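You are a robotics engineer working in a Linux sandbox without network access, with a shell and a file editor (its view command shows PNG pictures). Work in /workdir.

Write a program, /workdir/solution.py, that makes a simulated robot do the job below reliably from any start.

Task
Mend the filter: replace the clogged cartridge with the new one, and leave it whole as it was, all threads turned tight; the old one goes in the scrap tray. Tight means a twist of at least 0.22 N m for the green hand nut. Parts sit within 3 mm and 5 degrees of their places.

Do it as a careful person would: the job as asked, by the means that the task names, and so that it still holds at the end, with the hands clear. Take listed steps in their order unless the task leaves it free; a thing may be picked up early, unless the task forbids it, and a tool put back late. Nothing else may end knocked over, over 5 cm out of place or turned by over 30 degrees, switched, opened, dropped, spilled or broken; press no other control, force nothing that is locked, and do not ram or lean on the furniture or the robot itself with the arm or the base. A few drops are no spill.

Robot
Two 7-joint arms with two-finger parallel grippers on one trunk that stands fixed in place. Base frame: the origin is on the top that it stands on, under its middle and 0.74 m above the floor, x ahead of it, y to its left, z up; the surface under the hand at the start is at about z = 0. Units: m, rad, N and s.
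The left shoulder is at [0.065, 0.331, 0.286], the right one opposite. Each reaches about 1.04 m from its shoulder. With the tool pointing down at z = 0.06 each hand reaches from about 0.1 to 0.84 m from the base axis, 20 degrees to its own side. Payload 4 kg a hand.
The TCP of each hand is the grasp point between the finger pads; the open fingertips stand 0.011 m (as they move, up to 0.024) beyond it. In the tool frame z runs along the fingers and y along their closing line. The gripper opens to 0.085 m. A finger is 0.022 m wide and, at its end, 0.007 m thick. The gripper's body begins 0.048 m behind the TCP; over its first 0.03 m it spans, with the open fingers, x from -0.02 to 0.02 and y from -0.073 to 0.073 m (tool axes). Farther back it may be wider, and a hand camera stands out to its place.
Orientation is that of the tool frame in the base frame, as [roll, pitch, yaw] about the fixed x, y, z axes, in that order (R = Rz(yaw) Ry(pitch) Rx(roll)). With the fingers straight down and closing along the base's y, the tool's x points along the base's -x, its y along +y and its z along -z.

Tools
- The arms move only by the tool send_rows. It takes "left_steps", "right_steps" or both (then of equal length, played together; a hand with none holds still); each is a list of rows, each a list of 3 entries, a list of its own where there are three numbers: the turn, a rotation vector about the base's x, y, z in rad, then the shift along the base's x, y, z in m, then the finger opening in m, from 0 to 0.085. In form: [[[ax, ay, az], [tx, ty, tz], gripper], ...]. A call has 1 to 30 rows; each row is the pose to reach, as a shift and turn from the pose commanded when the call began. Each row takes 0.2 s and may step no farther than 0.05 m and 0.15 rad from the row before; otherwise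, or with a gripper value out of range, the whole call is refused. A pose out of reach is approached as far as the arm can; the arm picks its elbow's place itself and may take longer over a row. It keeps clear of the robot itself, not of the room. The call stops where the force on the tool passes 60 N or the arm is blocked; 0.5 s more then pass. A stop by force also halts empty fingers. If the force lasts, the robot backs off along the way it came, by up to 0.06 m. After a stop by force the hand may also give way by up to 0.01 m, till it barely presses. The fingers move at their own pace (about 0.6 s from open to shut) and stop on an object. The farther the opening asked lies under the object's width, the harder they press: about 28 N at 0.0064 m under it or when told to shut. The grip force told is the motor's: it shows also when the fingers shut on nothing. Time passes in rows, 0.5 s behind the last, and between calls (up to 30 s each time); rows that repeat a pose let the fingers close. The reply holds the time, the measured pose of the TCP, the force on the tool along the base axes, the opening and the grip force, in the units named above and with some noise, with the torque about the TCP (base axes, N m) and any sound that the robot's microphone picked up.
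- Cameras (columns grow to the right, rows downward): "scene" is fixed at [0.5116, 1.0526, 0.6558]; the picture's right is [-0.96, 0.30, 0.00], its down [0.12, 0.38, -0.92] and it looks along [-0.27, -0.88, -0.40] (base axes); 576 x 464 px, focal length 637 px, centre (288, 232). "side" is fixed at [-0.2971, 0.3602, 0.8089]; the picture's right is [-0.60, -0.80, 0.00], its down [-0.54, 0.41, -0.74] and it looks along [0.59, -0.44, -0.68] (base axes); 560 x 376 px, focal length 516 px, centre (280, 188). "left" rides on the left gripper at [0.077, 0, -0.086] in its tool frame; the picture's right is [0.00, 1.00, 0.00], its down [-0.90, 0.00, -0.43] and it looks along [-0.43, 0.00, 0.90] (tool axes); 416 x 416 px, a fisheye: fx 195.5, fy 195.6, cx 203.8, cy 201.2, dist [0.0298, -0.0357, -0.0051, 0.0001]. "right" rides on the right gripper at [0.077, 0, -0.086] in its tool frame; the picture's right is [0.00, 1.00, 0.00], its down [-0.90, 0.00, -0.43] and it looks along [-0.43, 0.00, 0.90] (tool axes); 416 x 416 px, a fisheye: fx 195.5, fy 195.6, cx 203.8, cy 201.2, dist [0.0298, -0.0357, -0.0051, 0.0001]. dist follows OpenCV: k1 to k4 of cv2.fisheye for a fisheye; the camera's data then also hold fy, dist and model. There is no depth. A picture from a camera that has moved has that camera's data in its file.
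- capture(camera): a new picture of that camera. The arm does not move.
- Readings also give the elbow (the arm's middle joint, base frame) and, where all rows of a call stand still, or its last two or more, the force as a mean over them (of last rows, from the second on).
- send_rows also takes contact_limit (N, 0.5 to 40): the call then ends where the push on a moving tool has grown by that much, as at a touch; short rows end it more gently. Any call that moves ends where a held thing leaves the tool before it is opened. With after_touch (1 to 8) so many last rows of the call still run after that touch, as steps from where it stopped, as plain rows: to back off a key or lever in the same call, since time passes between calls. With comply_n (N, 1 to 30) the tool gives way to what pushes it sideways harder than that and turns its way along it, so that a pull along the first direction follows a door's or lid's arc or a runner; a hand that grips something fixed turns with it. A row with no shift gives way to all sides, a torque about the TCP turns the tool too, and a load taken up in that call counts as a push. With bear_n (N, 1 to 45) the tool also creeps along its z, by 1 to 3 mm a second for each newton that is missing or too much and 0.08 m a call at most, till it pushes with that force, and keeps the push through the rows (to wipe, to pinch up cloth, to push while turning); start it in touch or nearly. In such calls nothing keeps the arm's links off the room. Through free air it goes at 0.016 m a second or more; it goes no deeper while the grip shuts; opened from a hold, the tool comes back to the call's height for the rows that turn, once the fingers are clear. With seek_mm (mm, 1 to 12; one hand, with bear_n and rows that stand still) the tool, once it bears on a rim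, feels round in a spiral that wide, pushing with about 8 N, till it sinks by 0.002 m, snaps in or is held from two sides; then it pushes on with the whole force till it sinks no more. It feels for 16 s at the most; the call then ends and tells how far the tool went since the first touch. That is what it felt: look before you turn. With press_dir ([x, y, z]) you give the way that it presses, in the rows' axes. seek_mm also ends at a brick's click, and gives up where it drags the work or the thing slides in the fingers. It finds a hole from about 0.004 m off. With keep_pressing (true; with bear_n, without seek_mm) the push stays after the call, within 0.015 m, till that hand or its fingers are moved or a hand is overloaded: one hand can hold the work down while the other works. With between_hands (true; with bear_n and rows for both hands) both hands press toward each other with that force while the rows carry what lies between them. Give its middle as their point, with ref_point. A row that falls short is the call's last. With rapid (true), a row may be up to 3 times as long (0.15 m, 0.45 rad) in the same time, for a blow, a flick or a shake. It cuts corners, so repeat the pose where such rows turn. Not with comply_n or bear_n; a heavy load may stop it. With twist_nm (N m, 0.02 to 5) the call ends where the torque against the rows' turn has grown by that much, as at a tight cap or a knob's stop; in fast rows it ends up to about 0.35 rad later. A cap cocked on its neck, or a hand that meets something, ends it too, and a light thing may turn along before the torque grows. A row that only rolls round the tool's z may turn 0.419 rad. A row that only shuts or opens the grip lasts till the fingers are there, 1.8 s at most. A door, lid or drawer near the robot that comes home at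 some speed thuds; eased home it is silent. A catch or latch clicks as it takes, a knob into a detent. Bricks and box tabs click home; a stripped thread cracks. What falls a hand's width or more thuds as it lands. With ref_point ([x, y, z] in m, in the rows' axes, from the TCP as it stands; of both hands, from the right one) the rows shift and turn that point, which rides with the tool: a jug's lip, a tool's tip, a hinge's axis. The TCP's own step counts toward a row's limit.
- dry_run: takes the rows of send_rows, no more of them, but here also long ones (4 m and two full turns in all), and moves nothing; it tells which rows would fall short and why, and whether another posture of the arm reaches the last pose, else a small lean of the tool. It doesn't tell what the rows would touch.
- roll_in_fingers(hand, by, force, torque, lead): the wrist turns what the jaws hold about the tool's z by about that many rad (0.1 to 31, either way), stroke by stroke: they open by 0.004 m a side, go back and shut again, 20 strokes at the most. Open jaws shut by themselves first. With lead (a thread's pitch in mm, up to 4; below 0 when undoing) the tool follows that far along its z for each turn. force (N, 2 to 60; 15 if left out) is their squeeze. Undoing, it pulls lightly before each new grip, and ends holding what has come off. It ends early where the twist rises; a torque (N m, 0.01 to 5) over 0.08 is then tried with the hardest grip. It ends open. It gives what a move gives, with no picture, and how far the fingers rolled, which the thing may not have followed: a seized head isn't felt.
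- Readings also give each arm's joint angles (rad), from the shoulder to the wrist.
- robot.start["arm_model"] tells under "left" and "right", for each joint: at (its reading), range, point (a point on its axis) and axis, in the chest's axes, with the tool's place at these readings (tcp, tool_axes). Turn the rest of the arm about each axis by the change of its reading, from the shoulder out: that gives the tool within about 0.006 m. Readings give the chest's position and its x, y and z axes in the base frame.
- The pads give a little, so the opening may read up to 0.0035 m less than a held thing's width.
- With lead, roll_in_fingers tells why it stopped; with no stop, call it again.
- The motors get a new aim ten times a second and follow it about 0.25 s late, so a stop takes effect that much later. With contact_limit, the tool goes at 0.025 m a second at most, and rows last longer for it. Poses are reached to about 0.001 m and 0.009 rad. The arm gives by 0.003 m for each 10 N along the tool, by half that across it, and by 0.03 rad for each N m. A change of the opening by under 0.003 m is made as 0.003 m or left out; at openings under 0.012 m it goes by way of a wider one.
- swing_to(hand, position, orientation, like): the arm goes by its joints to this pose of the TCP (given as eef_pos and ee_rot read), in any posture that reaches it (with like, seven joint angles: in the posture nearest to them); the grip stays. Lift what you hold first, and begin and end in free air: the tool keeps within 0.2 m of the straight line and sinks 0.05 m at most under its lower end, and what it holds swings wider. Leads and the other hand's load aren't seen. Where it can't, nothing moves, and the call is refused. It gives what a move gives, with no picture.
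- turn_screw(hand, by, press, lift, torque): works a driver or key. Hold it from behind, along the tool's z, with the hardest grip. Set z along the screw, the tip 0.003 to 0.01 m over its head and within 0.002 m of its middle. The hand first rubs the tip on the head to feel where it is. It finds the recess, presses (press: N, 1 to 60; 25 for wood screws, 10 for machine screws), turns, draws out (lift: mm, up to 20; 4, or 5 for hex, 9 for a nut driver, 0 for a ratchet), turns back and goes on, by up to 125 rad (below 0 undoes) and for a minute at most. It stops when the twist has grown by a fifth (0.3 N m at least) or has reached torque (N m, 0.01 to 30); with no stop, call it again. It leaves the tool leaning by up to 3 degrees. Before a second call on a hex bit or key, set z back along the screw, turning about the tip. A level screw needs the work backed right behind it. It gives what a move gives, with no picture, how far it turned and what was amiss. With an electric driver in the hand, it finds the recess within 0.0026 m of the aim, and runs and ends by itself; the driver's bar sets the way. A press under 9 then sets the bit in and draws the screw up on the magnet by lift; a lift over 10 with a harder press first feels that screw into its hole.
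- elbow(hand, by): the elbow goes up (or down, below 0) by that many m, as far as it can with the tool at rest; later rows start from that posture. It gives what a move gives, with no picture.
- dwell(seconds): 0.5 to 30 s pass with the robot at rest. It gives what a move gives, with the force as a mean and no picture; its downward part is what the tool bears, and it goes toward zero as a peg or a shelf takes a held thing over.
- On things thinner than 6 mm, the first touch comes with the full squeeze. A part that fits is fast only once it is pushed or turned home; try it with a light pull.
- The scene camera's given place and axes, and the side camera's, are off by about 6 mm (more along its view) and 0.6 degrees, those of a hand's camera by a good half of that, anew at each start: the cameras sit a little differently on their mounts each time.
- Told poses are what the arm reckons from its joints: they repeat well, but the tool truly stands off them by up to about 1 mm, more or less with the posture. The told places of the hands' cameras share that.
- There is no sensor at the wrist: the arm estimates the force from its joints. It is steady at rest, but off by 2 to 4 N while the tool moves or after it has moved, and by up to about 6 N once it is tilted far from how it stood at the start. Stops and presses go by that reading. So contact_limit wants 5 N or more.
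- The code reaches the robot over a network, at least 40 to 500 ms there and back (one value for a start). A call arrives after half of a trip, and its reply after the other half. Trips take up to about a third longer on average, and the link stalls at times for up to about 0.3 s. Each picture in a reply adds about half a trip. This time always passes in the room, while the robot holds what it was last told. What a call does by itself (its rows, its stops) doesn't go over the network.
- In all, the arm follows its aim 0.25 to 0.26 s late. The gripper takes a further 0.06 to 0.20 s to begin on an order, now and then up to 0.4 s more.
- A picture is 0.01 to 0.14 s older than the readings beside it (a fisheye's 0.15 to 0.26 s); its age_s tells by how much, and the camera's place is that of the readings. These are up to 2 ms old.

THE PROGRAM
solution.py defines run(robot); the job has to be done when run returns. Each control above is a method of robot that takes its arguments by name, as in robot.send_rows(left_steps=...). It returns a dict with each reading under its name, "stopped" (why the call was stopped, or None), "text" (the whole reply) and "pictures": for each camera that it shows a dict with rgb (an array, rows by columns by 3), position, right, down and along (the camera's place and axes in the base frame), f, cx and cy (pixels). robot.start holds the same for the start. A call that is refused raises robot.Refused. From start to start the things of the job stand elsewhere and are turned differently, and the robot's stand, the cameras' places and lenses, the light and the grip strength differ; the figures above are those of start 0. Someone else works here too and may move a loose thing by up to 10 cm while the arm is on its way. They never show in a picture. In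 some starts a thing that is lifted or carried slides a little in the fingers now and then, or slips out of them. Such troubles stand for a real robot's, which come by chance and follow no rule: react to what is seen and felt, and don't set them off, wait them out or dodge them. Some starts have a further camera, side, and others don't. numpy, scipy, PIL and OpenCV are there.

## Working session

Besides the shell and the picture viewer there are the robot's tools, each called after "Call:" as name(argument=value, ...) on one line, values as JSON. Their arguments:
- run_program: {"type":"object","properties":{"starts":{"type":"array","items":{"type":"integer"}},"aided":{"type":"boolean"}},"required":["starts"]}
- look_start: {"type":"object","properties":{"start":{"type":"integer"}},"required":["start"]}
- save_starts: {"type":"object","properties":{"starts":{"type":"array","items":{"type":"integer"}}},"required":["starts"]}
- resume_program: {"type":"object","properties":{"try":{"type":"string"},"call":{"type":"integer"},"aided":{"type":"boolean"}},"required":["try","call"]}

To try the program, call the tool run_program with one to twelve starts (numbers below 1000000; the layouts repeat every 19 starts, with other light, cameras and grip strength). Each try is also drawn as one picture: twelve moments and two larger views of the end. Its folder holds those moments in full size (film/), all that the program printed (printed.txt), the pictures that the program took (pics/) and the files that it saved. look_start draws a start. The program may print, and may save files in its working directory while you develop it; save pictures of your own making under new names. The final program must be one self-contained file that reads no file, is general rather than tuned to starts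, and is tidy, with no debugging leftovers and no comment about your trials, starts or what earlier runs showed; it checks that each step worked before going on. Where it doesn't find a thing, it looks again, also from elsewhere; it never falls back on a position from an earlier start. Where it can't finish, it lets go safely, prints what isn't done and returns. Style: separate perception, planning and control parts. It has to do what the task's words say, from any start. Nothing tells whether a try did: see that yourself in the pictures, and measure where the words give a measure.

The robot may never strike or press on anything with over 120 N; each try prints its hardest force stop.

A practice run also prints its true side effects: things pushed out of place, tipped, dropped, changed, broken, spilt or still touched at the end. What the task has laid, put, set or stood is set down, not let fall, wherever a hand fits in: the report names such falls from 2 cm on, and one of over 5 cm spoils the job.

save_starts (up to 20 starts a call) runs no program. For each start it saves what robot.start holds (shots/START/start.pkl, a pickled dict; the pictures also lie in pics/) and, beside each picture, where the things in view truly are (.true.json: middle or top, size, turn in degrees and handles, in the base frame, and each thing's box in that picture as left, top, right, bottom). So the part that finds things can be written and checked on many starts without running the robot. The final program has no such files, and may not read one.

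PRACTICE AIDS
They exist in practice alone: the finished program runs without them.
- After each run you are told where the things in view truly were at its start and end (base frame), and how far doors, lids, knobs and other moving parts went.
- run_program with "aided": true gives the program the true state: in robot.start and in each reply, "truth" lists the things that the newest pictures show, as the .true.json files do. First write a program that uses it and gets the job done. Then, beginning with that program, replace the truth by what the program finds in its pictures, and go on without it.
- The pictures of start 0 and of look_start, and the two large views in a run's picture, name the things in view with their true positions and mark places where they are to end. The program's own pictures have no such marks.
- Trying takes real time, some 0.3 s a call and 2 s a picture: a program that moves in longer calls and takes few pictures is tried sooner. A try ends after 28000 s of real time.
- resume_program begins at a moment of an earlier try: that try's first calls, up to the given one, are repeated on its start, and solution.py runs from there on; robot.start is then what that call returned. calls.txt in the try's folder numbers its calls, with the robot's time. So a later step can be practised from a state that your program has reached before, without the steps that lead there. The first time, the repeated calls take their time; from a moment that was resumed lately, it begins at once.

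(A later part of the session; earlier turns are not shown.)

```bash
cd /workdir && wc -l src/*.py && cat build.py && cat lg.sh && cat hooks/drop.py hooks/stress.py && ls runs | tail -20
```

```text
   51 src/a_head.py
  125 src/b_shapes.py
  411 src/c_perception.py
  368 src/d_planning.py
  120 src/e_control.py
  474 src/f_job.py
 1549 total
import sys,glob,re
mode=sys.argv[1] if len(sys.argv)>1 else 'debug'
files=sorted(glob.glob('/workdir/src/*.py')); parts=[open(f).read().strip('\n') for f in files]
if mode=='final':
    text='\n\n\n'.join(parts)+'\n'
    text=''.join(l for l in text.splitlines(True) if not l.rstrip().endswith('# dbg'))
    assert 'log(' not in text.replace('np.log(','') and 'dbg' not in text
else:
    parts.insert(1,open('/workdir/dbg.py').read())
    parts.append('_look=Arm.look\nArm.look=lambda self: note_view(self,_look(self))')
    parts+= [open(f).read() for f in sys.argv[2:]]
    text='\n\n\n'.join(parts)+'\n'
compile(text,'solution.py','exec')
open('/workdir/solution.py','w').write(text); print(mode,len(text.splitlines()),'lines')
#!/bin/bash
# lg.sh folder [from] [to] [all]
awk -v a=${2:-0} -v b=${3:-99999} '$1>=a && $1<=b' runs/$1/log.txt | if [ -z "$4" ]; then grep -v -E '  \. (left|right)|  pic |  match |  fit |undo rise|do up|    T '; else cat; fi | sed -E "s/stopped in row ([0-9]+) \((left|right) hand\): the force on the tool changed.*/TOUCH/; s/np.float64//g; s/array//g" | cut -c1-${W:-190}
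import random as _random
_DROP = {'rows': None}
_rows = Arm.rows; _reaches = Arm.reaches
def _drop_rows(self, poses, position, axes):
    rows = _rows(self, poses, position, axes)
    if self.hold and _DROP['rows'] is not None and not _DROP.get('dry') and _DROP.get('part') is self.hold.part:
        for k, row in enumerate(rows):
            _DROP['rows'] -= 1
            if _DROP['rows'] < 0:
                rows = rows[:k + 2]
                for row in rows[k:]: row[2] = min(0.085, self.hold.part.shape.width + 0.022)
                _DROP['rows'] = None; log('HOOK drops', self.hold.part.name)
                return rows + [rows[-1]] * 4
    return rows
def _dry(self, way):
    _DROP['dry'] = True
    try: return _reaches(self, way)
    finally: _DROP['dry'] = False
Arm.rows = _drop_rows; Arm.reaches = _dry
_persist = Mender.persist
def _stress(self, step, part):
    name = step.__name__
    if name == 'survey': _random.seed(float(self.arms['left'].position.sum() + self.arms['right'].position.sum()) + _SEED)
    if name in ('take_off', 'scrap', 'fit', 'screw_on') and _random.random() < _SHARE:
        slow = 0 if name in ('fit', 'screw_on') else {NUT: 3, YOKE: 7, BELL: 20, CARTRIDGE: 10}[part.shape]
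        _DROP.update(part=part, rows=_random.randint(max(1, slow - 3), slow + 14))
    try: return _persist(self, step, part)
    finally: _DROP['rows'] = None
Mender.persist = _stress
_SEED, _SHARE = 1, 1.0
014_start54
014_start55
014_start71
014_start84
015_start40
015_start41
015_start43
015_start44
015_start45
015_start47
015_start48
015_start50
015_start53
015_start55
016_start40
016_start41
016_start43
016_start44
016_start45
016_start55
```

```bash
cd /workdir && cat src/a_head.py src/b_shapes.py
```

```text
"""Mend the filter: open it, scrap the clogged cartridge, fit the new one, close it.

The file has five parts: the shapes of the things, perception, planning, control, and the job.
Lengths are in metres and angles in radians, in the robot's base frame unless said otherwise.
"""
import itertools
import math
from contextlib import suppress
from dataclasses import dataclass, replace
from functools import cache

import cv2
import numpy as np
from scipy import ndimage
from scipy.linalg import null_space
from scipy.optimize import least_squares
from scipy.spatial.transform import Rotation

UP = np.array([0.0, 0.0, 1.0])


class Trouble(Exception):
    """A step cannot be finished."""


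class Unreachable(Trouble):
    """No hand gets to a place; nothing has happened."""


def wrap(angle, period=2 * math.pi):
    return (angle + period / 2) % period - period / 2


def level(angle):
    """The horizontal unit vector with this heading."""
    return np.array([math.cos(angle), math.sin(angle), 0.0])


def heading_of(vector):
    return math.atan2(vector[1], vector[0])


def at_height(point, z):
    return np.array([point[0], point[1], z])


def apart(a, b):
    """The horizontal distance between two points."""
    return math.hypot(a[0] - b[0], a[1] - b[1])


# ---------------------------------------------------------------------------------------------
# The things of the job
# ---------------------------------------------------------------------------------------------

@dataclass(frozen=True)
class Shape:
    radius: float          # half its outer width
    height: float          # of its body
    width: float           # finger gap when it is held
    grip: float            # TCP over its foot when it is held upright
    seat: float            # height of its foot when it is fitted
    entry: float           # height of the first thing that its foot has to pass on the way there
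    pin: float = 0.0       # how far a pin stands out of its top
    length: float = 0.0    # 0 for round things


NUT = Shape(radius=0.0176, height=0.026, width=0.0304, grip=0.026, seat=0.152, entry=0.169)
YOKE = Shape(radius=0.013, height=0.012, width=0.026, grip=0.0255, seat=0.140, entry=0.169,
             length=0.140)
BELL = Shape(radius=0.0275, height=0.099, width=0.0545, grip=0.085, seat=0.040, entry=0.136,
             pin=0.022)
CARTRIDGE = Shape(radius=0.0205, height=0.096, width=0.040, grip=0.083, seat=0.040, entry=0.085)

LOBE = math.pi / 3         # from one lobe of a nut to the next
CAP_RADIUS = 0.007         # the pale disc on top of a nut
BOSS_RADIUS, BOSS_HEIGHT = 0.011, 0.008         # the metal foot of a nut
BORE_RADIUS = 0.006        # the hole through a cartridge
PIN_RADIUS = 0.005
STUD_SPACING = 0.112
STUD_TOP = 0.169
PLATE_LENGTH, PLATE_WIDTH, PLATE_TOP = 0.15, 0.1, 0.005      # the filter's base plate
NUT_TOP = NUT.seat + NUT.height
THREAD_PITCH = 0.00125
THREAD_LENGTH = 0.008
TRAY_SIDE, TRAY_RIM, TRAY_FLOOR = 0.135, 0.035, 0.004

UPRIGHT, LYING, UPSIDE_DOWN = 0.0, math.pi / 2, math.pi


@dataclass(eq=False)
class Part:
    """A loose part and how it rests. The heading is that of the yoke's length, of a nut's lobe, or
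    of a lying part's top end; the pitch is the angle of its axis from the vertical."""
    name: str
    shape: Shape
    colour: str
    centre: np.ndarray
    heading: float = 0.0
    pitch: float = UPRIGHT
    stud: int = None       # the one that a nut belongs on
    lost: bool = False     # then its centre only tells where to begin looking

    @property
    def axis(self):
        return level(self.heading) * math.sin(self.pitch) + UP * math.cos(self.pitch)

    @property
    def axes(self):
        return Rotation.from_euler("ZY", [self.heading, self.pitch]).as_matrix()

    @property
    def line(self):
        """The direction in which it is long."""
        return self.axes[:, 0] if self.shape.length else self.axis

    @property
    def looks_round(self):
        return not self.shape.length and self.pitch in (UPRIGHT, UPSIDE_DOWN)

    @property
    def half_height(self):
        return ((self.shape.length or self.shape.width) * abs(math.sin(self.pitch))
                + self.shape.height * abs(math.cos(self.pitch))) / 2

    @property
    def foot(self):
        return self.centre[2] - self.half_height

    @property
    def top(self):
        pin = self.shape.pin if self.pitch == UPRIGHT else 0.0
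        return self.centre[2] + self.half_height + pin

    def resting(self, place, heading=None, pitch=UPRIGHT):
        """This part with its foot at the given place."""
        part = replace(self, heading=self.heading if heading is None else heading, pitch=pitch, lost=False)
        part.centre = np.asarray(place, float) + UP * part.half_height
        return part

    def flipped(self):
        """This part with its ends swapped."""
        return replace(self, heading=self.heading + math.pi, pitch=math.pi - self.pitch)

    def straightened(self):
        """This part with its pitch from 0 to pi, and rounded to a quarter turn if it is near one."""
        pitch = wrap(self.pitch)
        quarter = round(abs(pitch) / LYING) * LYING
        near = abs(abs(pitch) - quarter) < (0.3 if self.shape is NUT else 0.1)
        return replace(self, heading=self.heading + math.pi * (pitch < 0), pitch=quarter if near else abs(pitch))

    def become(self, other):
        self.centre, self.heading, self.pitch, self.lost = other.centre, other.heading, other.pitch, False

    def lose(self, near):
        self.centre, self.lost = at_height(near, self.centre[2]), True

    def spheres(self):
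        """Rows of x, y, z and radius that roughly fill it."""
        shape = self.shape
        half = shape.length / 2 - shape.radius if shape.length else max(0.0, shape.height / 2 - 0.6 * shape.radius)
        steps = np.linspace(-half, half, 1 + 2 * math.ceil(half / 0.015))
        return np.c_[self.centre + steps[:, None] * self.line, np.full(len(steps), shape.radius)]


@dataclass
class Tray:
    centre: np.ndarray
    heading: float

    def holds(self, point, margin=0.0):
        offset = at_height(point - self.centre, 0.0)
        sides = [abs(offset @ level(self.heading + turn)) for turn in (0, math.pi / 2)]
        return max(sides) < TRAY_SIDE / 2 - margin
```

```bash
cd /workdir && cat src/c_perception.py
```

```text
# ---------------------------------------------------------------------------------------------
# Perception
# ---------------------------------------------------------------------------------------------

class View:
    """A picture of a hand camera, as channels that are high on things of one colour."""

    def __init__(self, picture, mount):
        self.picture = picture
        self.set_mount(mount)
        rgb = picture["rgb"].astype(np.float32)
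        plain = rgb[(rgb.mean(2) > 40) & (rgb.mean(2) < 220)]
        if len(plain):
            rgb /= np.median(plain / plain.mean(1, keepdims=True), axis=0)
        red, green, blue = rgb.transpose(2, 0, 1)
        grey = rgb.mean(2)
        self.channels = {
            "light": np.log(grey + 20),
            "pale": np.log(red + 60),
            "green": np.minimum(green - red, 2 * (green - blue)) / (grey + 30),
            "blue": np.minimum(blue - red, 4 * (blue - green) + 20) / (grey + 30),
            "red": (red - np.maximum(green, blue)) / (grey + 30),
            "brown": np.minimum(red - blue, 2 * (green - blue)) / (grey + 30),
        }

    def set_mount(self, mount):
        """Correct the camera's told place by a shift and a turn, both in its own axes."""
        axes = np.stack([self.picture[key] for key in ("right", "down", "along")], axis=1)
        self.eye = np.asarray(self.picture["position"], float) + axes @ mount[:3]
        self.axes = axes @ Rotation.from_rotvec(mount[3:]).as_matrix()

    def project(self, points):
        lens = self.picture
        x, y, z = np.moveaxis((points - self.eye) @ self.axes, -1, 0)
        off = np.hypot(x, y) + 1e-9
        angle = np.arctan2(off, z)
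        bent = angle * np.polyval([*lens["dist"][::-1], 1.0], angle ** 2)
        scale = np.where(angle < 1.03, bent, 9.0) / off
        return np.stack([lens["cx"] + lens["f"] * scale * x, lens["cy"] + lens["fy"] * scale * y], -1)

    def sample(self, channel, points):
        """The channel where these points show; NaN outside the picture."""
        u, v = np.moveaxis(self.project(points), -1, 0)
        return ndimage.map_coordinates(self.channels[channel], [v, u], order=1, cval=np.nan)

    def clear_of_fingers(self, points):
        _, down, along = np.moveaxis((points - self.eye) @ self.axes, -1, 0)
        return down < 0.12 * along

    def pixel_at(self, point):
        return np.linalg.norm(point - self.eye) / self.picture["f"]


@dataclass
class Outline:
    """A level contour across which a channel falls, along the normals. With a depth, it is the
    top of a prism whose sides have the same colour."""
    points: np.ndarray
    normals: np.ndarray
    channel: str
    depth: float = 0.0

    def turned(self, angle):
        turn = Rotation.from_rotvec(UP * angle).as_matrix()
        return replace(self, points=self.points @ turn.T, normals=self.normals @ turn.T)

    def __add__(self, other):
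        return replace(self, points=np.r_[self.points, other.points],
                       normals=np.r_[self.normals, other.normals])


def circle(radius, channel, count=36, hole=False, depth=0.0):
    normals = np.array([level(a) for a in np.linspace(0, 2 * math.pi, count, endpoint=False)])
    return Outline(radius * normals, -normals if hole else normals, channel, depth)


def rectangle(length, width, channel, depth=0.0):
    points, normals = [], []
    for turn, (ahead, across, count) in enumerate([(length, width, 6), (width, length, 10)] * 2):
        normal, side = level(turn * math.pi / 2), level((turn + 1) * math.pi / 2)
        for step in np.linspace(-1, 1, count) * (across / 2 - 0.006):
            points.append(normal * ahead / 2 + side * step)
            normals.append(normal)
    return Outline(np.array(points), np.array(normals), channel, depth)


def grid_about(centre, count, cell):
    steps = np.arange(-count, count + 1) * cell
    x, y = np.meshgrid(steps, steps, indexing="ij")
    return np.stack([x, y, 0 * x], -1) + centre


def match(views, outline, centre, half, band, headings=(0.0,), least=0.45):
    """Where, within half of the centre and at its height, the views show the outline to within
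    the band: a list of (share of the outline that shows, place, heading), best first."""
    cell = band / 2.5
    count = math.ceil(half / cell)
    pad = math.ceil((np.linalg.norm(outline.points, axis=1).max() + band) / cell) + 1
    size = 2 * count + 1
    shares = np.zeros((len(views), len(headings), size, size), np.float32)
    for view, share in zip(views, shares):
        plans = np.array([view.sample(outline.channel, grid_about(centre - UP * drop, count + pad, cell))
                          for drop in {0.0, outline.depth}])

        def shifted(offset):
            i, j = np.round(offset[:2] / cell).astype(int) + pad
            return plans[:, i:i + size, j:j + size]

        for heading, total in zip(headings, share):
            turned = outline.turned(heading)
            for point, normal in zip(turned.points, turned.normals):
                fall = np.nan_to_num(shifted(point - band * normal) - shifted(point + band * normal))
                total += np.clip(fall.max(0) / 0.2, -1, 1) / len(turned.points)
    shares = np.sort(shares, axis=0)[-2:].mean(0)
    shares = ndimage.gaussian_filter(shares, (0, 1, 1), mode="nearest")
    best, grid = shares.max(0), grid_about(centre, count, cell)
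    tops = (best == ndimage.maximum_filter(best, 2 * round(0.015 / cell) + 1)) & (best > least)
    found = [(float(best[i, j]), grid[i, j], headings[shares[:, i, j].argmax()])
             for i, j in np.argwhere(tops)]
    return sorted(found, key=lambda entry: -entry[0])


def find_edges(view, channel, points, normals, span):
    """How far along each normal, within the span, the channel falls most steeply, in pixels; and
    how sharp that edge is, from 0 to 1."""
    pixel = view.pixel_at(points.mean(0))
    offsets = np.linspace(-span, span, 41)
    profiles = view.sample(channel, points[:, None] + offsets[:, None] * normals[:, None])
    falls = np.nan_to_num(-ndimage.gaussian_filter1d(profiles, 14 * pixel / span, axis=1, order=1, mode="nearest"))
    steepest = falls.max(1)
    weights = np.clip(falls - 0.6 * steepest[:, None], 0, None) + 1e-12
    return weights @ offsets / weights.sum(1) / pixel, np.clip(steepest * 500 * pixel / span, 0, 1)


def solve_edges(system, edges, sharpness, slack):
    """Least squares that disregards edges which are off by much more than the slack.
    Gives the solution, and which edges bear it out."""
    trust = sharpness
    for _ in range(8):
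        change = np.linalg.lstsq(system * trust[:, None], edges * trust, rcond=1e-9)[0]
        misfit = (edges - system @ change) / slack
        trust = sharpness / np.hypot(1, misfit)
    return change, (abs(misfit) < 1.75) & (sharpness > 0.5)


def fit_outline(view, outline, centre, heading, reach):
    """Slide the outline onto the picture's edges, to a fraction of a pixel.
    Gives its place and heading, or None where the edges don't bear it out."""
    centre, pixel, swell = centre.copy(), view.pixel_at(centre), 0.0
    for span in (reach, 0.6 * reach, 0.6 * reach):
        turned = outline.turned(heading)
        facing = np.sum(turned.normals * (view.eye - centre - turned.points), axis=1) > 0
        points = centre + turned.points + swell * turned.normals - np.outer(facing, UP * outline.depth)
        system = np.c_[turned.normals[:, :2], np.cross(turned.points, turned.normals)[:, 2], np.ones(len(points))]
        change, agreeing = solve_edges(system / pixel, *find_edges(view, outline.channel, points, turned.normals, span), 0.4)
        centre[:2] += change[:2]
        heading, swell = heading + change[2], swell + change[3]
    log("      fit", outline.channel, "agree %.2f swell %.1f px %.2f" % (agreeing.mean(), swell * 1000, pixel * 1000))  # dbg
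    return (centre, heading) if agreeing.mean() > 0.5 and abs(swell) < 0.001 + 0.8 * pixel else None


def drum(radius, low, high):
    ring = circle(radius, None, 24).points
    return np.r_[ring + low * UP, ring + high * UP]


def solids(part):
    """The convex solids that make up a part's look from above: their corners, their channel, and
    how many points of their edge to look at."""
    shape, half = part.shape, part.shape.height / 2
    if shape is YOKE:
        box = np.array(list(itertools.product((-1, 1), repeat=3))) * [shape.length / 2, shape.radius, half]
        found = [(box, part.colour, 48)]
    elif shape is NUT:
        metal = drum(CAP_RADIUS, half, half) if part.pitch < 0.9 else drum(BOSS_RADIUS, -half, BOSS_HEIGHT - half)
        found = [(drum(0.017, BOSS_HEIGHT - half, half), part.colour, 24), (metal, "pale", 20)]
    else:
        found = [(drum(shape.radius, -half, half), part.colour, 44)]
        found += [(drum(PIN_RADIUS, half, half + shape.pin), part.colour, 12)] * bool(shape.pin)
    return [(part.centre + corners @ part.axes.T, channel, count) for corners, channel, count in found]


def silhouette(view, corners, count):
    """Evenly spaced points of a convex solid that lie on its edge in the view, and their normals."""
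    rays = corners - view.eye
    sight = rays.mean(0)
    plane = null_space(sight[None])
    flat = rays @ plane / (rays @ sight)[:, None]
    hull = cv2.convexHull(flat.astype(np.float32), returnPoints=False)[:, 0]
    hull = np.r_[hull, hull[0]]
    sides = np.diff(flat[hull], axis=0)
    ends = np.r_[0, np.cumsum(np.linalg.norm(sides, axis=1))]
    index, share = np.divmod(np.interp((np.arange(count) + 0.5) / count * ends[-1], ends, range(len(ends))), 1)
    index = index.astype(int)
    points = corners[hull[index]] + share[:, None] * (corners[hull[index + 1]] - corners[hull[index]])
    normals = sides[index] @ [[0, -1], [1, 0]] @ plane.T
    return points, normals / np.linalg.norm(normals, axis=1, keepdims=True)


def fit_pose(views, part, propped=False):
    """Move a part till its silhouettes lie on the edges in the views; it keeps its height and pitch
    unless it may be propped on something. Gives the share of the silhouettes that then shows, and
    the part."""
    stiffness = np.diag([1, 1, 30, 1, 4, 3] if propped else [1, 1, 1e7, 1, 1e7, 3])
    for span in (0.012, 0.009, 0.007, 0.005, 0.004, 0.004):
        system, edges, contrasts = [], [], []
        hinges = np.array([UP, level(part.heading + math.pi / 2)])
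        for view, (corners, channel, count) in itertools.product(views, solids(part)):
            points, normals = silhouette(view, corners, count)
            pixel = view.pixel_at(part.centre)
            system.append(np.c_[normals, np.cross(points - part.centre, normals) @ hinges.T,
                                np.full(count, pixel)] / pixel)
            edges.append(find_edges(view, channel, points, normals, span))
            contrasts.append(view.sample(channel, points - 2 * pixel * normals)
                             - view.sample(channel, points + 2 * pixel * normals))
        change, agreeing = solve_edges(np.vstack([*system, stiffness]),
                                       *np.hstack([*edges, [np.zeros(6), np.ones(6)]]), 0.6)
        change[[2, 4]] *= propped
        part = replace(part, centre=part.centre + change[:3], heading=part.heading + change[3],
                       pitch=part.pitch + change[4])
    showing = agreeing[:-6] * np.clip(np.nan_to_num(np.concatenate(contrasts)) / 0.2, 0, 1)
    return np.mean(np.sort(showing.reshape(len(views), -1).mean(1))[-2:]), part


def top_outline(part):
    """The outline by which the top of an upright part is measured."""
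    shape = part.shape
    if shape is NUT:
        return circle(CAP_RADIUS, "pale")
    if shape is YOKE:
        return rectangle(shape.length, 2 * shape.radius, "blue", depth=shape.height)
    if shape is BELL:
        return circle(shape.radius, "light", 48)
    return circle(BORE_RADIUS, "light", hole=True)


def colour_agrees(view, part):
    """Tell the two cartridges apart, and an upright nut from any other pale spot."""
    ring = part.centre + circle(0.0115, part.colour).points @ part.axes.T
    if part.shape is NUT and part.pitch == UPRIGHT:
        return np.mean(view.sample("green", ring + UP * part.half_height) > 0.03) > 0.6
    if part.shape is CARTRIDGE:
        body = ring + np.linspace(-0.02, 0.04, 5)[:, None, None] * part.axis
        return (np.median(view.sample("brown", body)) > 0.11) == (part.colour == "brown")
    return True


def lobe_heading(view, nut):
    """The direction of one of a nut's six lobes."""
    ring = circle(NUT.radius, "green", 72)
    green = np.nan_to_num(view.sample("green", nut.centre + 0.01 * UP + ring.points))
    return np.angle(green @ (ring.normals[:, 0] + 1j * ring.normals[:, 1]) ** 6) / 6


def measure(view, part, half=0.015):
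    """The part as this view shows it, close to how it is thought to rest, or None."""
    if part.pitch != UPRIGHT:
        share, seen = fit_pose([view], part)
        log("      pose %.2f" % share)  # dbg
        return seen if share > 0.5 else None
    outline = top_outline(part)
    headings = [part.heading + turn for turn in ((-0.2, -0.1, 0, 0.1, 0.2) if part.shape.length else (0,))]
    top = part.centre + UP * part.half_height
    for share, place, heading in match([view], outline, top, half, 0.0035, headings)[:2]:
        log("      match", part.name, round(share, 2), (place * 1000).round(1))  # dbg
        fitted = fit_outline(view, outline, place, heading, 0.004)
        if fitted:
            seen = part.resting(at_height(fitted[0], part.foot), fitted[1])
            if part.shape is NUT:
                seen.heading = lobe_heading(view, seen)
            if colour_agrees(view, seen):
                return seen
    return None


def find_studs(view):
    """The tops of two nuts that stand on a blue yoke, or None."""
    knob = circle(NUT.radius, "green", 24)
    knobs = [place for _, place, _ in match([view], knob, at_height(view.eye, NUT_TOP - 0.008), 0.3, 0.007)]
    for first, second in itertools.combinations(knobs, 2):
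        line = at_height(first, NUT.seat) + np.linspace(0.25, 0.75, 15)[:, None] * (second - first)
        if abs(apart(first, second) - STUD_SPACING) < 0.015 and np.mean(view.sample("blue", line) > 0.15) > 0.3:
            return np.array(sorted([at_height(first, NUT_TOP), at_height(second, NUT_TOP)], key=lambda p: p[1]))
    return None


def calibrate(views, studs):
    """From views of both nuts, find how the camera sits on the hand and where the studs are.
    Gives (mount, studs), or None where the views don't agree."""
    sightings = []
    for view, (index, stud) in itertools.product(views, enumerate(studs)):
        nut = measure(view, Part("nut", NUT, "green", stud - UP * NUT.height / 2), 0.016)
        if nut:
            sightings.append((view, index, view.project(at_height(nut.centre, NUT_TOP))))
    if len(sightings) < 8:
        return None

    def places(values):
        return np.c_[values[6:].reshape(2, 2), [NUT_TOP, NUT_TOP]]

    def misfits(values):
        for view in views:
            view.set_mount(values[:6])
        tops = places(values)
        pixels = np.concatenate([view.project(tops[index]) - pixel for view, index, pixel in sightings])
        return np.r_[pixels / 0.4, values[:3] / 0.006, values[3:6] / 0.01,
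                     (apart(*tops) - STUD_SPACING) / 0.0003]

    best = least_squares(misfits, np.r_[np.zeros(6), studs[:, :2].ravel()], x_scale=0.001, loss="soft_l1").x
    return (best[:6], places(best)) if np.median(abs(misfits(best))) < 1.0 else None


def find_tray(views, near, half):
    outline = rectangle(TRAY_SIDE, TRAY_SIDE, "red", depth=TRAY_RIM)
    found = match(views, outline, at_height(near, TRAY_RIM), half, 0.012, np.radians(range(0, 90, 6)), 0.5)
    return Tray(at_height(found[0][1], 0.0), found[0][2]) if found else None


class TableMap:
    """The bench seen from above, in cells.
    foreign: how far each cell lies inside a large bright thing, or inside what no view shows.
    room: how far each cell lies inside the bare table that is all round the filter."""

    CELL = 0.005

    def __init__(self, views, centre):
        self.grid = grid_about(at_height(centre, 0.0), 130, self.CELL)
        distance = np.linalg.norm(self.grid - at_height(centre, 0.0), axis=-1)
        plans = np.array([np.where(view.clear_of_fingers(self.grid), view.sample("light", self.grid), np.nan)
                          for view in views])
        plans -= np.nanpercentile(plans[:, distance < 0.25], 25, axis=1)[:, None, None]
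        shown = ~np.isnan(plans)
        bright = [self.large_hulls((plan > 0.85) & (distance > 0.11)) for plan in plans] & shown
        hidden = bright.sum(0) >= 0.55 * shown.sum(0)
        self.foreign = self.depth(hidden & (self.depth(self.depth(hidden) < 0.06) < 0.1))

        ahead, aside = (self.slope(plans, order) for order in ((1, 0), (0, 1)))
        crosswise = (ahead > 0.02) & (ahead > 3 * aside)
        brinks = ndimage.uniform_filter1d(crosswise.astype(float), round(0.5 / self.CELL), axis=1) > 0.4
        steep = (np.hypot(ahead, aside) > 0.04) | brinks
        edges, _ = ndimage.label(steep | hidden, np.ones((3, 3)))
        room = self.depth((edges == 0) | (np.bincount(edges.ravel())[edges] < 20))
        patches, _ = ndimage.label(room > 0.02)
        near = np.isin(patches, patches[(distance < 0.17) & (patches > 0)])
        self.room = np.where(self.depth(~near) < 0.02, room, 0.0)

    @staticmethod
    def slope(plans, order):
        slopes = [abs(ndimage.gaussian_filter(plan, 1.0, order, truncate=2)) for plan in plans]
        return np.ma.median(np.ma.masked_invalid(slopes), axis=0).filled(1.0)

    def depth(self, mask):
        return ndimage.distance_transform_edt(mask) * self.CELL

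    def large_hulls(self, mask):
        hulls = np.zeros(mask.shape, np.uint8)
        for blob in cv2.findContours(mask.astype(np.uint8), cv2.RETR_EXTERNAL, cv2.CHAIN_APPROX_SIMPLE)[0]:
            if cv2.contourArea(blob) * self.CELL ** 2 > 0.004:
                cv2.fillConvexPoly(hulls, cv2.convexHull(blob), 1)
        return hulls > 0

    def rule_out(self, place, radius):
        self.room = np.clip(np.linalg.norm(self.grid - at_height(place, 0.0), axis=-1) - radius, 0.0, self.room)

    def room_at(self, points):
        cells = np.round((points[..., :2] - self.grid[0, 0, :2]) / self.CELL).astype(int)
        return self.room[tuple(np.moveaxis(np.clip(cells, 0, len(self.room) - 1), -1, 0))]


def guesses(views, part, pitch, near, half):
    """Where the views suggest that the part rests with this pitch, with its foot as high as the
    point that it is near: a list of (share of its outline that shows, part), best first."""
    shape, headings, band = part.shape, np.radians(range(0, 180, 6)), 0.005
    if shape is YOKE:
        outline, height, band = top_outline(part), shape.height, 0.007
    elif pitch == UPRIGHT:
        outline, height, headings = circle(shape.radius, part.colour, 54), shape.height, (0.0,)
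        if shape is CARTRIDGE:
            outline += top_outline(part)
    elif shape is NUT:
        outline, height = rectangle(shape.height - BOSS_HEIGHT, 2 * shape.radius, part.colour), shape.radius
    else:
        outline, height, band = rectangle(shape.height, 2 * shape.radius, part.colour), shape.radius, 0.007
    return [(share, part.resting(at_height(place, near[2]), heading, pitch))
            for share, place, heading in match(views, outline, near + height * UP, half, band, headings, 0.55)]


def recognise(views, guess):
    """How the part rests about the guessed place, as two close views show it, or None."""
    shape, foot = guess.shape, at_height(guess.centre, guess.foot)
    if guess.looks_round and shape is not NUT:
        first, second = (measure(view, guess) for view in views)
        return first if first and second and apart(first.centre, second.centre) < 0.005 else None
    if shape is NUT:
        rests = [guess.resting(foot, 0.0, pitch) for pitch in (UPRIGHT, UPSIDE_DOWN)]
        rests += [guess.resting(foot, turn * math.pi / 4, LYING) for turn in range(8)]
    else:
        rests = [guess.resting(foot + shift * guess.line, guess.heading + turn, guess.pitch)
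                 for shift in (0.0, 0.012, -0.012) for turn in ((0.0, math.pi) if shape.pin else (0.0,))]
    fits = [fit_pose(views, rest) for rest in rests]
    if max(share for share, _ in fits) < 0.85:
        props = [(0.005, 0.0), (0.03, 0.0)] + [(0.02, 0.45), (0.02, -0.45)] * (shape is not NUT)
        for rest, (lift, tilt) in itertools.product(rests, props):
            share, part = fit_pose(views, replace(rest, centre=rest.centre + lift * UP, pitch=rest.pitch + tilt), True)
            if guess.foot - 0.01 < part.foot < guess.foot + 0.05:
                fits.append((share - 0.1, part.straightened()))
    share, part = max(fits, key=lambda fit: fit[0])
    log("      recognise %.2f" % share, part_text(part))  # dbg
    if part.pitch == UPRIGHT:
        part = measure(views[0], part) or part
    return part if share > 0.55 and colour_agrees(views[0], part) else None
```

```bash
cd /workdir && cat src/d_planning.py
```

```text
# ---------------------------------------------------------------------------------------------
# Planning
# ---------------------------------------------------------------------------------------------

SIDES = {"left": 1, "right": -1}
WIDEST = 0.085             # finger opening
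CAMERA_OFFSET = 0.077      # of a hand's camera from the tool's axis
CAMERA_BEHIND = 0.086      # the TCP
WRIST_BEHIND = 0.31        # of the wrist from the TCP
UPPER_ARM, FOREARM = 0.4208, 0.3143
ROLL_RANGE = 2.6           # of the yaw, to either side of the neutral one
STEEPEST = 1.0             # lean of the hand
CARRY_HEIGHTS = (0.135, 0.16, 0.18, 0.2, 0.25, 0.3)      # of the lowest point of hand and load
AMPLE = 0.03               # clearance beyond which more is no better


def shoulder(side):
    return np.array([0.06, 0.33 * SIDES[side], 0.286])


def neutral_yaw(side, point):
    """The yaw at which the last joint is in the middle of its range."""
    return heading_of(point - shoulder(side)) + math.pi


@dataclass(frozen=True)
class Pose:
    """A pose of the TCP. The fingers close at right angles to the yaw, the back of the hand
    leans toward the yaw, and the camera stands on the other side. The yaw is not wrapped."""
    position: np.ndarray
    yaw: float
    lean: float = 0.0

    @classmethod
    def of(cls, side, position, yaw, lean=0.0):
        neutral = neutral_yaw(side, position)
        return cls(position, neutral + wrap(yaw - neutral), lean)

    @property
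    def axes(self):
        (cos, sin, _), (ahead, up, _) = level(self.yaw), level(self.lean)
        return np.array([[-cos * ahead, -sin, -cos * up], [-sin * ahead, cos, -sin * up], [up, 0.0, -ahead]])

    def shifted(self, offset):
        return replace(self, position=self.position + offset)

    def at(self, z):
        return replace(self, position=at_height(self.position, z))

    def place(self, spheres):
        """Spheres that are given in the tool's axes, in the base frame."""
        return np.c_[self.position + spheres[:, :3] @ self.axes.T, spheres[:, 3]]


def path(poses, step, turn):
    """Poses from the first (left out) through the others, at most a step and a turn apart."""
    filled = []
    for a, b in zip(poses, poses[1:]):
        count = math.ceil(max(np.linalg.norm(b.position - a.position) / step,
                              math.hypot(b.yaw - a.yaw, b.lean - a.lean) / turn, 1))
        filled += [Pose(a.position + t * (b.position - a.position), a.yaw + t * (b.yaw - a.yaw),
                        a.lean + t * (b.lean - a.lean)) for t in np.arange(1, count + 1) / count]
    return filled


def within_reach(side, pose):
    span = np.linalg.norm(pose.position - WRIST_BEHIND * pose.axes[:, 2] - shoulder(side))
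    return 0.24 < span < 0.69 and abs(pose.yaw - neutral_yaw(side, pose.position)) < ROLL_RANGE


def elbow_out(side, pose):
    """How far the upper arm leans back out of the robot's width, where there may be a wall."""
    wrist = pose.position - WRIST_BEHIND * pose.axes[:, 2] - shoulder(side)
    span = np.linalg.norm(wrist)
    bend = math.acos(min(1.0, (UPPER_ARM ** 2 + span ** 2 - FOREARM ** 2) / (2 * UPPER_ARM * span)))
    back = max(0.0, UPPER_ARM * math.sin(bend - math.acos(wrist[2] / span)))
    return -back * SIDES[side] * math.sin(heading_of(wrist))


def finger_reach(opening):
    """How far the fingertips stand beyond the TCP."""
    return 0.024 - 0.013 * (opening / WIDEST) ** 2.5


@cache
def hand_spheres(opening):
    """Rows of x, y, z and radius, in the tool's axes, that roughly fill the hand."""
    spheres = [(0, 0, -0.068, 0.02), (0, 0, -0.11, 0.042), (0, 0, -0.15, 0.042), (-0.03, 0, -0.095, 0.03),
               (0.055, 0, -0.1, 0.028), (0.08, 0, -0.1, 0.028)]
    spheres += [(0, 0, -behind, 0.048) for behind in (0.19, 0.23, 0.27, WRIST_BEHIND)]
    for sign in (1, -1):
        finger = sign * (opening / 2 + 0.004)
        spheres += [(x, finger, finger_reach(opening) - behind, 0.006)
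                    for x in (-0.005, 0.005) for behind in (0.006, 0.018)]
        spheres += [(0, finger + sign * 0.008, -behind, 0.02) for behind in (0.035, 0.055, 0.075)]
        spheres += [(0, finger, -0.012, 0.013), (0.06, sign * 0.025, -0.145, 0.028)]
    return np.array(spheres)


def lowest(spheres):
    return np.min(spheres[:, 2] - spheres[:, 3])


def opening_for(part):
    return part.shape.width + 0.02


def hover_over(part, grasp):
    """The pose from which a part is measured before it is taken."""
    camera = grasp.axes[2] @ [CAMERA_OFFSET, 0.0, -CAMERA_BEHIND]
    return grasp.at(max(part.top + 0.13 - camera, grasp.position[2] + 0.06))


@dataclass
class Hold:
    """How a part sits in the hand, and how it is to be put down: as near to upright as a lean of
    the hand can bring it."""
    part: Part
    offset: np.ndarray     # of its centre, in the tool's axes
    spheres: np.ndarray    # in the tool's axes
    twist: float           # its heading less the hand's yaw
    lean: float            # of the hand when it is put down
    pitch: float           # of the part when it is put down

    @classmethod
    def of(cls, part, grasp):
        spheres = part.spheres()
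        spheres[:, :3] = (spheres[:, :3] - grasp.position) @ grasp.axes
        offset = (part.centre - grasp.position) @ grasp.axes
        sense = math.copysign(1, grasp.lean) if part.looks_round else math.cos(part.heading - grasp.yaw)
        for pitch in (UPRIGHT, LYING) if abs(sense) > 0.95 else ():
            lean = grasp.lean - np.sign(sense) * (part.pitch - pitch)
            hold = cls(part, offset, spheres, math.pi * (sense < 0), lean, pitch)
            put, _ = hold.putting("left", np.zeros(3), 0.0)
            if abs(lean) <= STEEPEST and lowest(put.place(hand_spheres(opening_for(part)))) > 0.001:
                return hold
        return cls(part, offset, spheres, part.heading - grasp.yaw, grasp.lean, part.pitch)

    def putting(self, side, place, yaw):
        """The hand's pose that sets the part's foot on the place, and the part as it then rests."""
        rest = self.part.resting(place, yaw + self.twist, self.pitch)
        position = rest.centre - Pose(place, yaw, self.lean).axes @ self.offset
        return Pose.of(side, position, yaw, self.lean), rest


def grasp_of(side, part, yaw, lean=0.0, along=0.0):
    """The pose in which the fingers close on the part, so far along it from its middle, with their
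    tips clear of what it rests on."""
    point = part.centre + along * part.line
    if part.pitch == UPRIGHT:
        point = at_height(point, part.foot + part.shape.grip)
    grasp = Pose.of(side, point, yaw, lean)
    tips = point[2] - finger_reach(part.shape.width) * math.cos(lean) - 0.011 * abs(math.sin(lean))
    return grasp.shifted(-grasp.axes[:, 2] * max(0.0, part.foot + 0.002 - tips) / math.cos(lean))


def palm_is_clear(part, grasp):
    palm, spheres = grasp.place(hand_spheres(WIDEST)[:6]), part.spheres()
    gaps = np.linalg.norm(palm[:, None, :3] - spheres[:, :3], axis=2) - palm[:, None, 3] - spheres[:, 3]
    return gaps.min() > 0.004


@dataclass
class Option:
    cost: float
    side: str
    pose: Pose
    rest: Part = None      # the part as it rests while the hand is in this pose
    opening: float = None  # of the fingers on the way there, if they are empty


class Bench:
    """What stands where, and the poses and ways that keep clear of it. Obstacles are upright
    cylinders: rows of x, y, radius and top."""

    def __init__(self, studs, table, tray):
        self.studs, self.table, self.tray = studs, table, tray
        both = np.mean(list(studs.values()), axis=0)
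        self.centre, self.heading = at_height(both.mean(0), 0.0), heading_of(both[1] - both[0])
        self.parts = []
        self.failures = []     # poses in which a grasp has failed
        self.fixed = np.r_[self.robot_stand(), self.filter_base(), self.foreign_things()]

    @staticmethod
    def robot_stand():
        columns = [(*shoulder(side)[:2], 0.05, 0.45) for side in SIDES]
        bracket = [(x, y, 0.015, 0.11) for x in np.arange(0.062, -0.11, -0.015) for y in (-0.014, 0.014)]
        mast = [(x, 0, 0.02, 0.2 - 5 * x) for x in np.arange(-0.1, 0.01, 0.02)]
        return np.array([(0, 0, 0.049, 0.06), *columns, *bracket, *mast])

    def filter_base(self):
        rows = [(0, 0, 0.037, 0.05), (0, 0, BORE_RADIUS, 0.075)]
        for sign in (1, -1):
            rows += [(sign * STUD_SPACING / 2, 0, 0.006, STUD_TOP),
                     (0, sign * 0.045, 0.012, 0.04), (0, sign * 0.062, 0.012, 0.042)]
            rows += [(along, sign * 0.033, 0.018, PLATE_TOP) for along in np.linspace(-0.058, 0.058, 7)]
        axes = np.array([level(self.heading), level(self.heading + math.pi / 2)])
        rows = np.array(rows)
        return np.c_[(self.centre + rows[:, :2] @ axes)[:, :2], rows[:, 2:]]

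    def foreign_things(self):
        places, depths = self.table.grid[::4, ::4], self.table.foreign[::4, ::4]
        shell = (depths > 0) & (depths < 0.14)
        tops = np.where(depths > 0.04, 0.28, 2 * depths + 0.01)
        return np.c_[places[shell][:, :2], np.full(shell.sum(), 0.012), tops[shell]]

    def obstacles(self, without=None):
        rim = self.tray.centre + rectangle(TRAY_SIDE, TRAY_SIDE, "red").turned(self.tray.heading).points
        rows = [(*point[:2], 0.007, TRAY_RIM) for point in rim]
        for part in self.parts:
            if part is not without and not part.lost:
                rows += [(x, y, radius, part.foot + 2 * part.half_height) for x, y, _, radius in part.spheres()]
                rows.append((*part.centre[:2], PIN_RADIUS, part.top))
        return np.r_[self.fixed, rows]

    @staticmethod
    def clearance(spheres, obstacles):
        near = obstacles[np.all(abs(obstacles[:, :2] - spheres[:, :2].mean(0))
                                < np.ptp(spheres[:, :2], axis=0) + 0.15, axis=1)]
        aside = np.linalg.norm(spheres[:, None, :2] - near[:, :2], axis=2) - near[:, 2]
        above = spheres[:, None, 2] - near[:, 3]
        gaps = np.hypot(np.maximum(aside, 0), np.maximum(above, 0)) - spheres[:, None, 3]
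        return gaps.min(initial=1.0)

    def effort(self, side, pose, opening, obstacles):
        """How awkward a pose is; infinite where it is out of reach or touches something."""
        if not within_reach(side, pose):
            return math.inf
        hand = pose.place(hand_spheres(opening))
        gap = self.clearance(hand, obstacles)
        if gap < 0.001 or lowest(hand) < 0.0005:
            return math.inf
        return (0.05 * abs(pose.yaw - neutral_yaw(side, pose.position)) + max(0.0, 1 - gap / AMPLE)
                + 0.3 * max(0.0, 1 - self.clearance(hand[:6], obstacles) / (2 * AMPLE)))

    def seat(self, part, side):
        """The part as it is when fitted, as this arm's readings place it."""
        studs = self.studs[side]
        place = studs.mean(0) if part.stud is None else studs[part.stud]
        return part.resting(at_height(place, part.shape.seat), heading_of(studs[1] - studs[0]))

    def on_filter(self, part):
        seat = self.seat(part, "left")
        return (not part.lost and part.pitch == UPRIGHT and apart(part.centre, seat.centre) < 0.008
                and part.foot > seat.foot - 0.005)

    def stands_free(self, part):
        """Whether the part stands on the bare table and touches nothing."""
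        return part.pitch == UPRIGHT and abs(part.foot) < 0.001 and self.clearance(
            part.spheres(), self.obstacles(part)) > 0

    def ground(self, point):
        """The height of what a thing at this point rests on."""
        along, across = (abs((point - self.centre) @ level(self.heading + turn)) for turn in (0, math.pi / 2))
        if along < PLATE_LENGTH / 2 and across < PLATE_WIDTH / 2:
            return PLATE_TOP
        return TRAY_FLOOR if self.tray.holds(point) else 0.0

    def in_sight(self, part, eye):
        """Whether nothing that is known stands between the eye and the part."""
        ray = np.linspace(at_height(part.centre, part.top), eye, 40)
        return self.on_filter(part) or self.clearance(np.c_[ray, np.full(len(ray), 0.002)], self.obstacles()) > 0

    def yaws(self, count=24):
        return self.heading + np.linspace(0, 2 * math.pi, count, endpoint=False)

    def grasps(self, part, preferred):
        """The ways to take the part, also with the fingers less wide and less deep where it is cramped."""
        shape, fitted = part.shape, self.on_filter(part)
        yaws = [part.heading + half + skew for half in (0, math.pi) for skew in ((0,) if fitted else (0, 0.25, -0.25))]
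        if part.looks_round or shape is NUT:
            yaws = part.heading + np.linspace(0, 2 * math.pi, 24, endpoint=False)
        leans = (0.0,) if fitted else (0.0, 0.3, -0.3, 0.45, -0.45, 0.6, -0.6, 0.8, -0.8, STEEPEST)
        alongs = (0.0,) if fitted or part.looks_round else (0.004,) if shape is NUT else (0.0, 0.025, -0.025)
        rests = [part, part.flipped()] if shape is CARTRIDGE and not part.looks_round else [part]
        obstacles, options = self.obstacles(part), []
        for rest, yaw, lean, along, side in itertools.product(rests, yaws, leans, alongs, SIDES):
            for snug in (0.0, 0.005):
                pose, opening = grasp_of(side, rest, yaw, lean, along).shifted(snug * UP), opening_for(part) - 2 * snug
                cost = self.effort(side, pose, opening, obstacles)
                if cost < math.inf and palm_is_clear(rest, pose):
                    cost += self.drawback(rest, pose, along) + 0.5 * (side != preferred) + 4 * bool(snug)
                    options.append(Option(cost, side, pose, replace(rest), opening))
                    break
        return options

    def drawback(self, part, grasp, along):
        """The cost of a grasp after which the part has to be taken again, of one that is askew to
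        its sides, and of one like those that have failed."""
        if part.pitch == UPRIGHT:
            cost = (1 + 4 * abs(grasp.lean) if grasp.lean else 0) + 3 * bool(along)
        else:
            cost = 2 * Hold.of(part, grasp).pitch + 0.3 * abs(abs(grasp.lean) - 0.8)
        if part.shape is NUT or not part.looks_round:
            cost += 1.5 * abs(wrap(grasp.yaw - part.heading, LOBE if part.looks_round else math.pi))
        return cost + 2 * sum(np.linalg.norm(failed.position - grasp.position) < 0.02
                              and np.linalg.norm(failed.axes - grasp.axes) < 0.6 for failed in self.failures)

    def puts(self, hold, side, place, yaws):
        """The ways to set the held part on a place."""
        obstacles, options = self.obstacles(hold.part), []
        for yaw in yaws:
            pose, rest = hold.putting(side, place, yaw)
            options.append(Option(self.effort(side, pose, opening_for(hold.part), obstacles), side, pose, rest))
        return options

    def spots(self, hold, side):
        """The ways to put the held part aside: on bare table, near the filter, away from the other
        things, and where the same hand can take it again straight from above."""
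        part, obstacles = hold.part, self.obstacles(hold.part)

        def free_round(spheres):
            return min(self.clearance(spheres, obstacles), np.min(self.table.room_at(spheres) - spheres[:, 3]))

        def cramp(free):
            return 1.5 * max(0.0, 1 - free / (2 * AMPLE))

        ranked = []
        for place in self.table.grid[self.table.room > 0.03][::11]:
            if (0.28 < apart(place, shoulder(side)) < 0.58 and apart(place, self.centre) < 0.33
                    and place[0] > shoulder(side)[0] and not self.tray.holds(place)):
                crowding = sum(max(0.0, 1 - apart(place, other.centre) / (0.07 + max(part.shape.height, other.top)))
                               for other in self.parts if other is not part and other.foot < 0.01)
                cost = 2 * apart(place, self.centre) + crowding
                ranked.append((cost + cramp(free_round(np.array([[*place, 0.03]]))), cost, place))
        options = []
        for _, cost, place in sorted(ranked, key=lambda entry: entry[0])[:100]:
            for option in self.puts(hold, side, place, self.yaws(8)):
                free = free_round(option.rest.spheres())
                if free > 0.008 and option.cost < math.inf:
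                    option.cost += cost + cramp(free) + min(3.0, self.righting(option.rest, obstacles))
                    options.append(option)
        return options

    def righting(self, part, obstacles):
        """How awkward it is to take a part that lies, so as to stand it up."""
        if part.pitch != LYING:
            return 0.0
        along = max(0.004, part.shape.height / 2 - 0.025)
        return min(self.effort(side, grasp_of(side, part, part.heading + turn, lean, along), opening_for(part), obstacles)
                   for side in SIDES for turn, lean in ((0.0, 0.8), (math.pi, -0.6)))

    def lookouts(self, side, point, height):
        """The ways to have the camera over a point, with the TCP at this height."""
        obstacles = self.obstacles()
        poses = [Pose.of(side, at_height(point + offset * level(yaw), height), yaw)
                 for yaw in self.yaws(12) for offset in (CAMERA_OFFSET, 0.0, 2 * CAMERA_OFFSET)]
        return [Option(self.effort(side, pose, WIDEST, obstacles)
                       + 12 * abs(apart(pose.position, point) - CAMERA_OFFSET), side, pose, opening=WIDEST)
                for pose in poses]

    def route(self, start, goal, opening, hold=None):
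        """Up, across and down to the goal: the lowest of a few such ways that has ample clearance."""
        body = hand_spheres(opening) if hold is None else np.r_[hand_spheres(opening), hold.spheres]
        obstacles = self.obstacles(hold and hold.part)
        hang = max(pose.position[2] - lowest(pose.place(body)) for pose in path([start, start, goal], 1.0, 0.2))
        routes = []
        for height, detour in itertools.product(CARRY_HEIGHTS if hold else CARRY_HEIGHTS[3:], (0.0, 0.08)):
            z = height + hang
            first, last = (pose.at(max(z, pose.position[2])) for pose in (start, goal))
            middle = Pose((first.position + last.position) / 2 + detour * level(0.0),
                          (first.yaw + last.yaw) / 2, (first.lean + last.lean) / 2)
            across = [first, middle, last] if detour else [first, last]
            gap = min(self.clearance(pose.place(body), obstacles) for pose in path(across, 0.03, 0.3))
            routes.append((min(gap, 0.02), [*across, goal]))
            if gap >= 0.02:
                break
        return max(routes, key=lambda route: route[0])[1]
```

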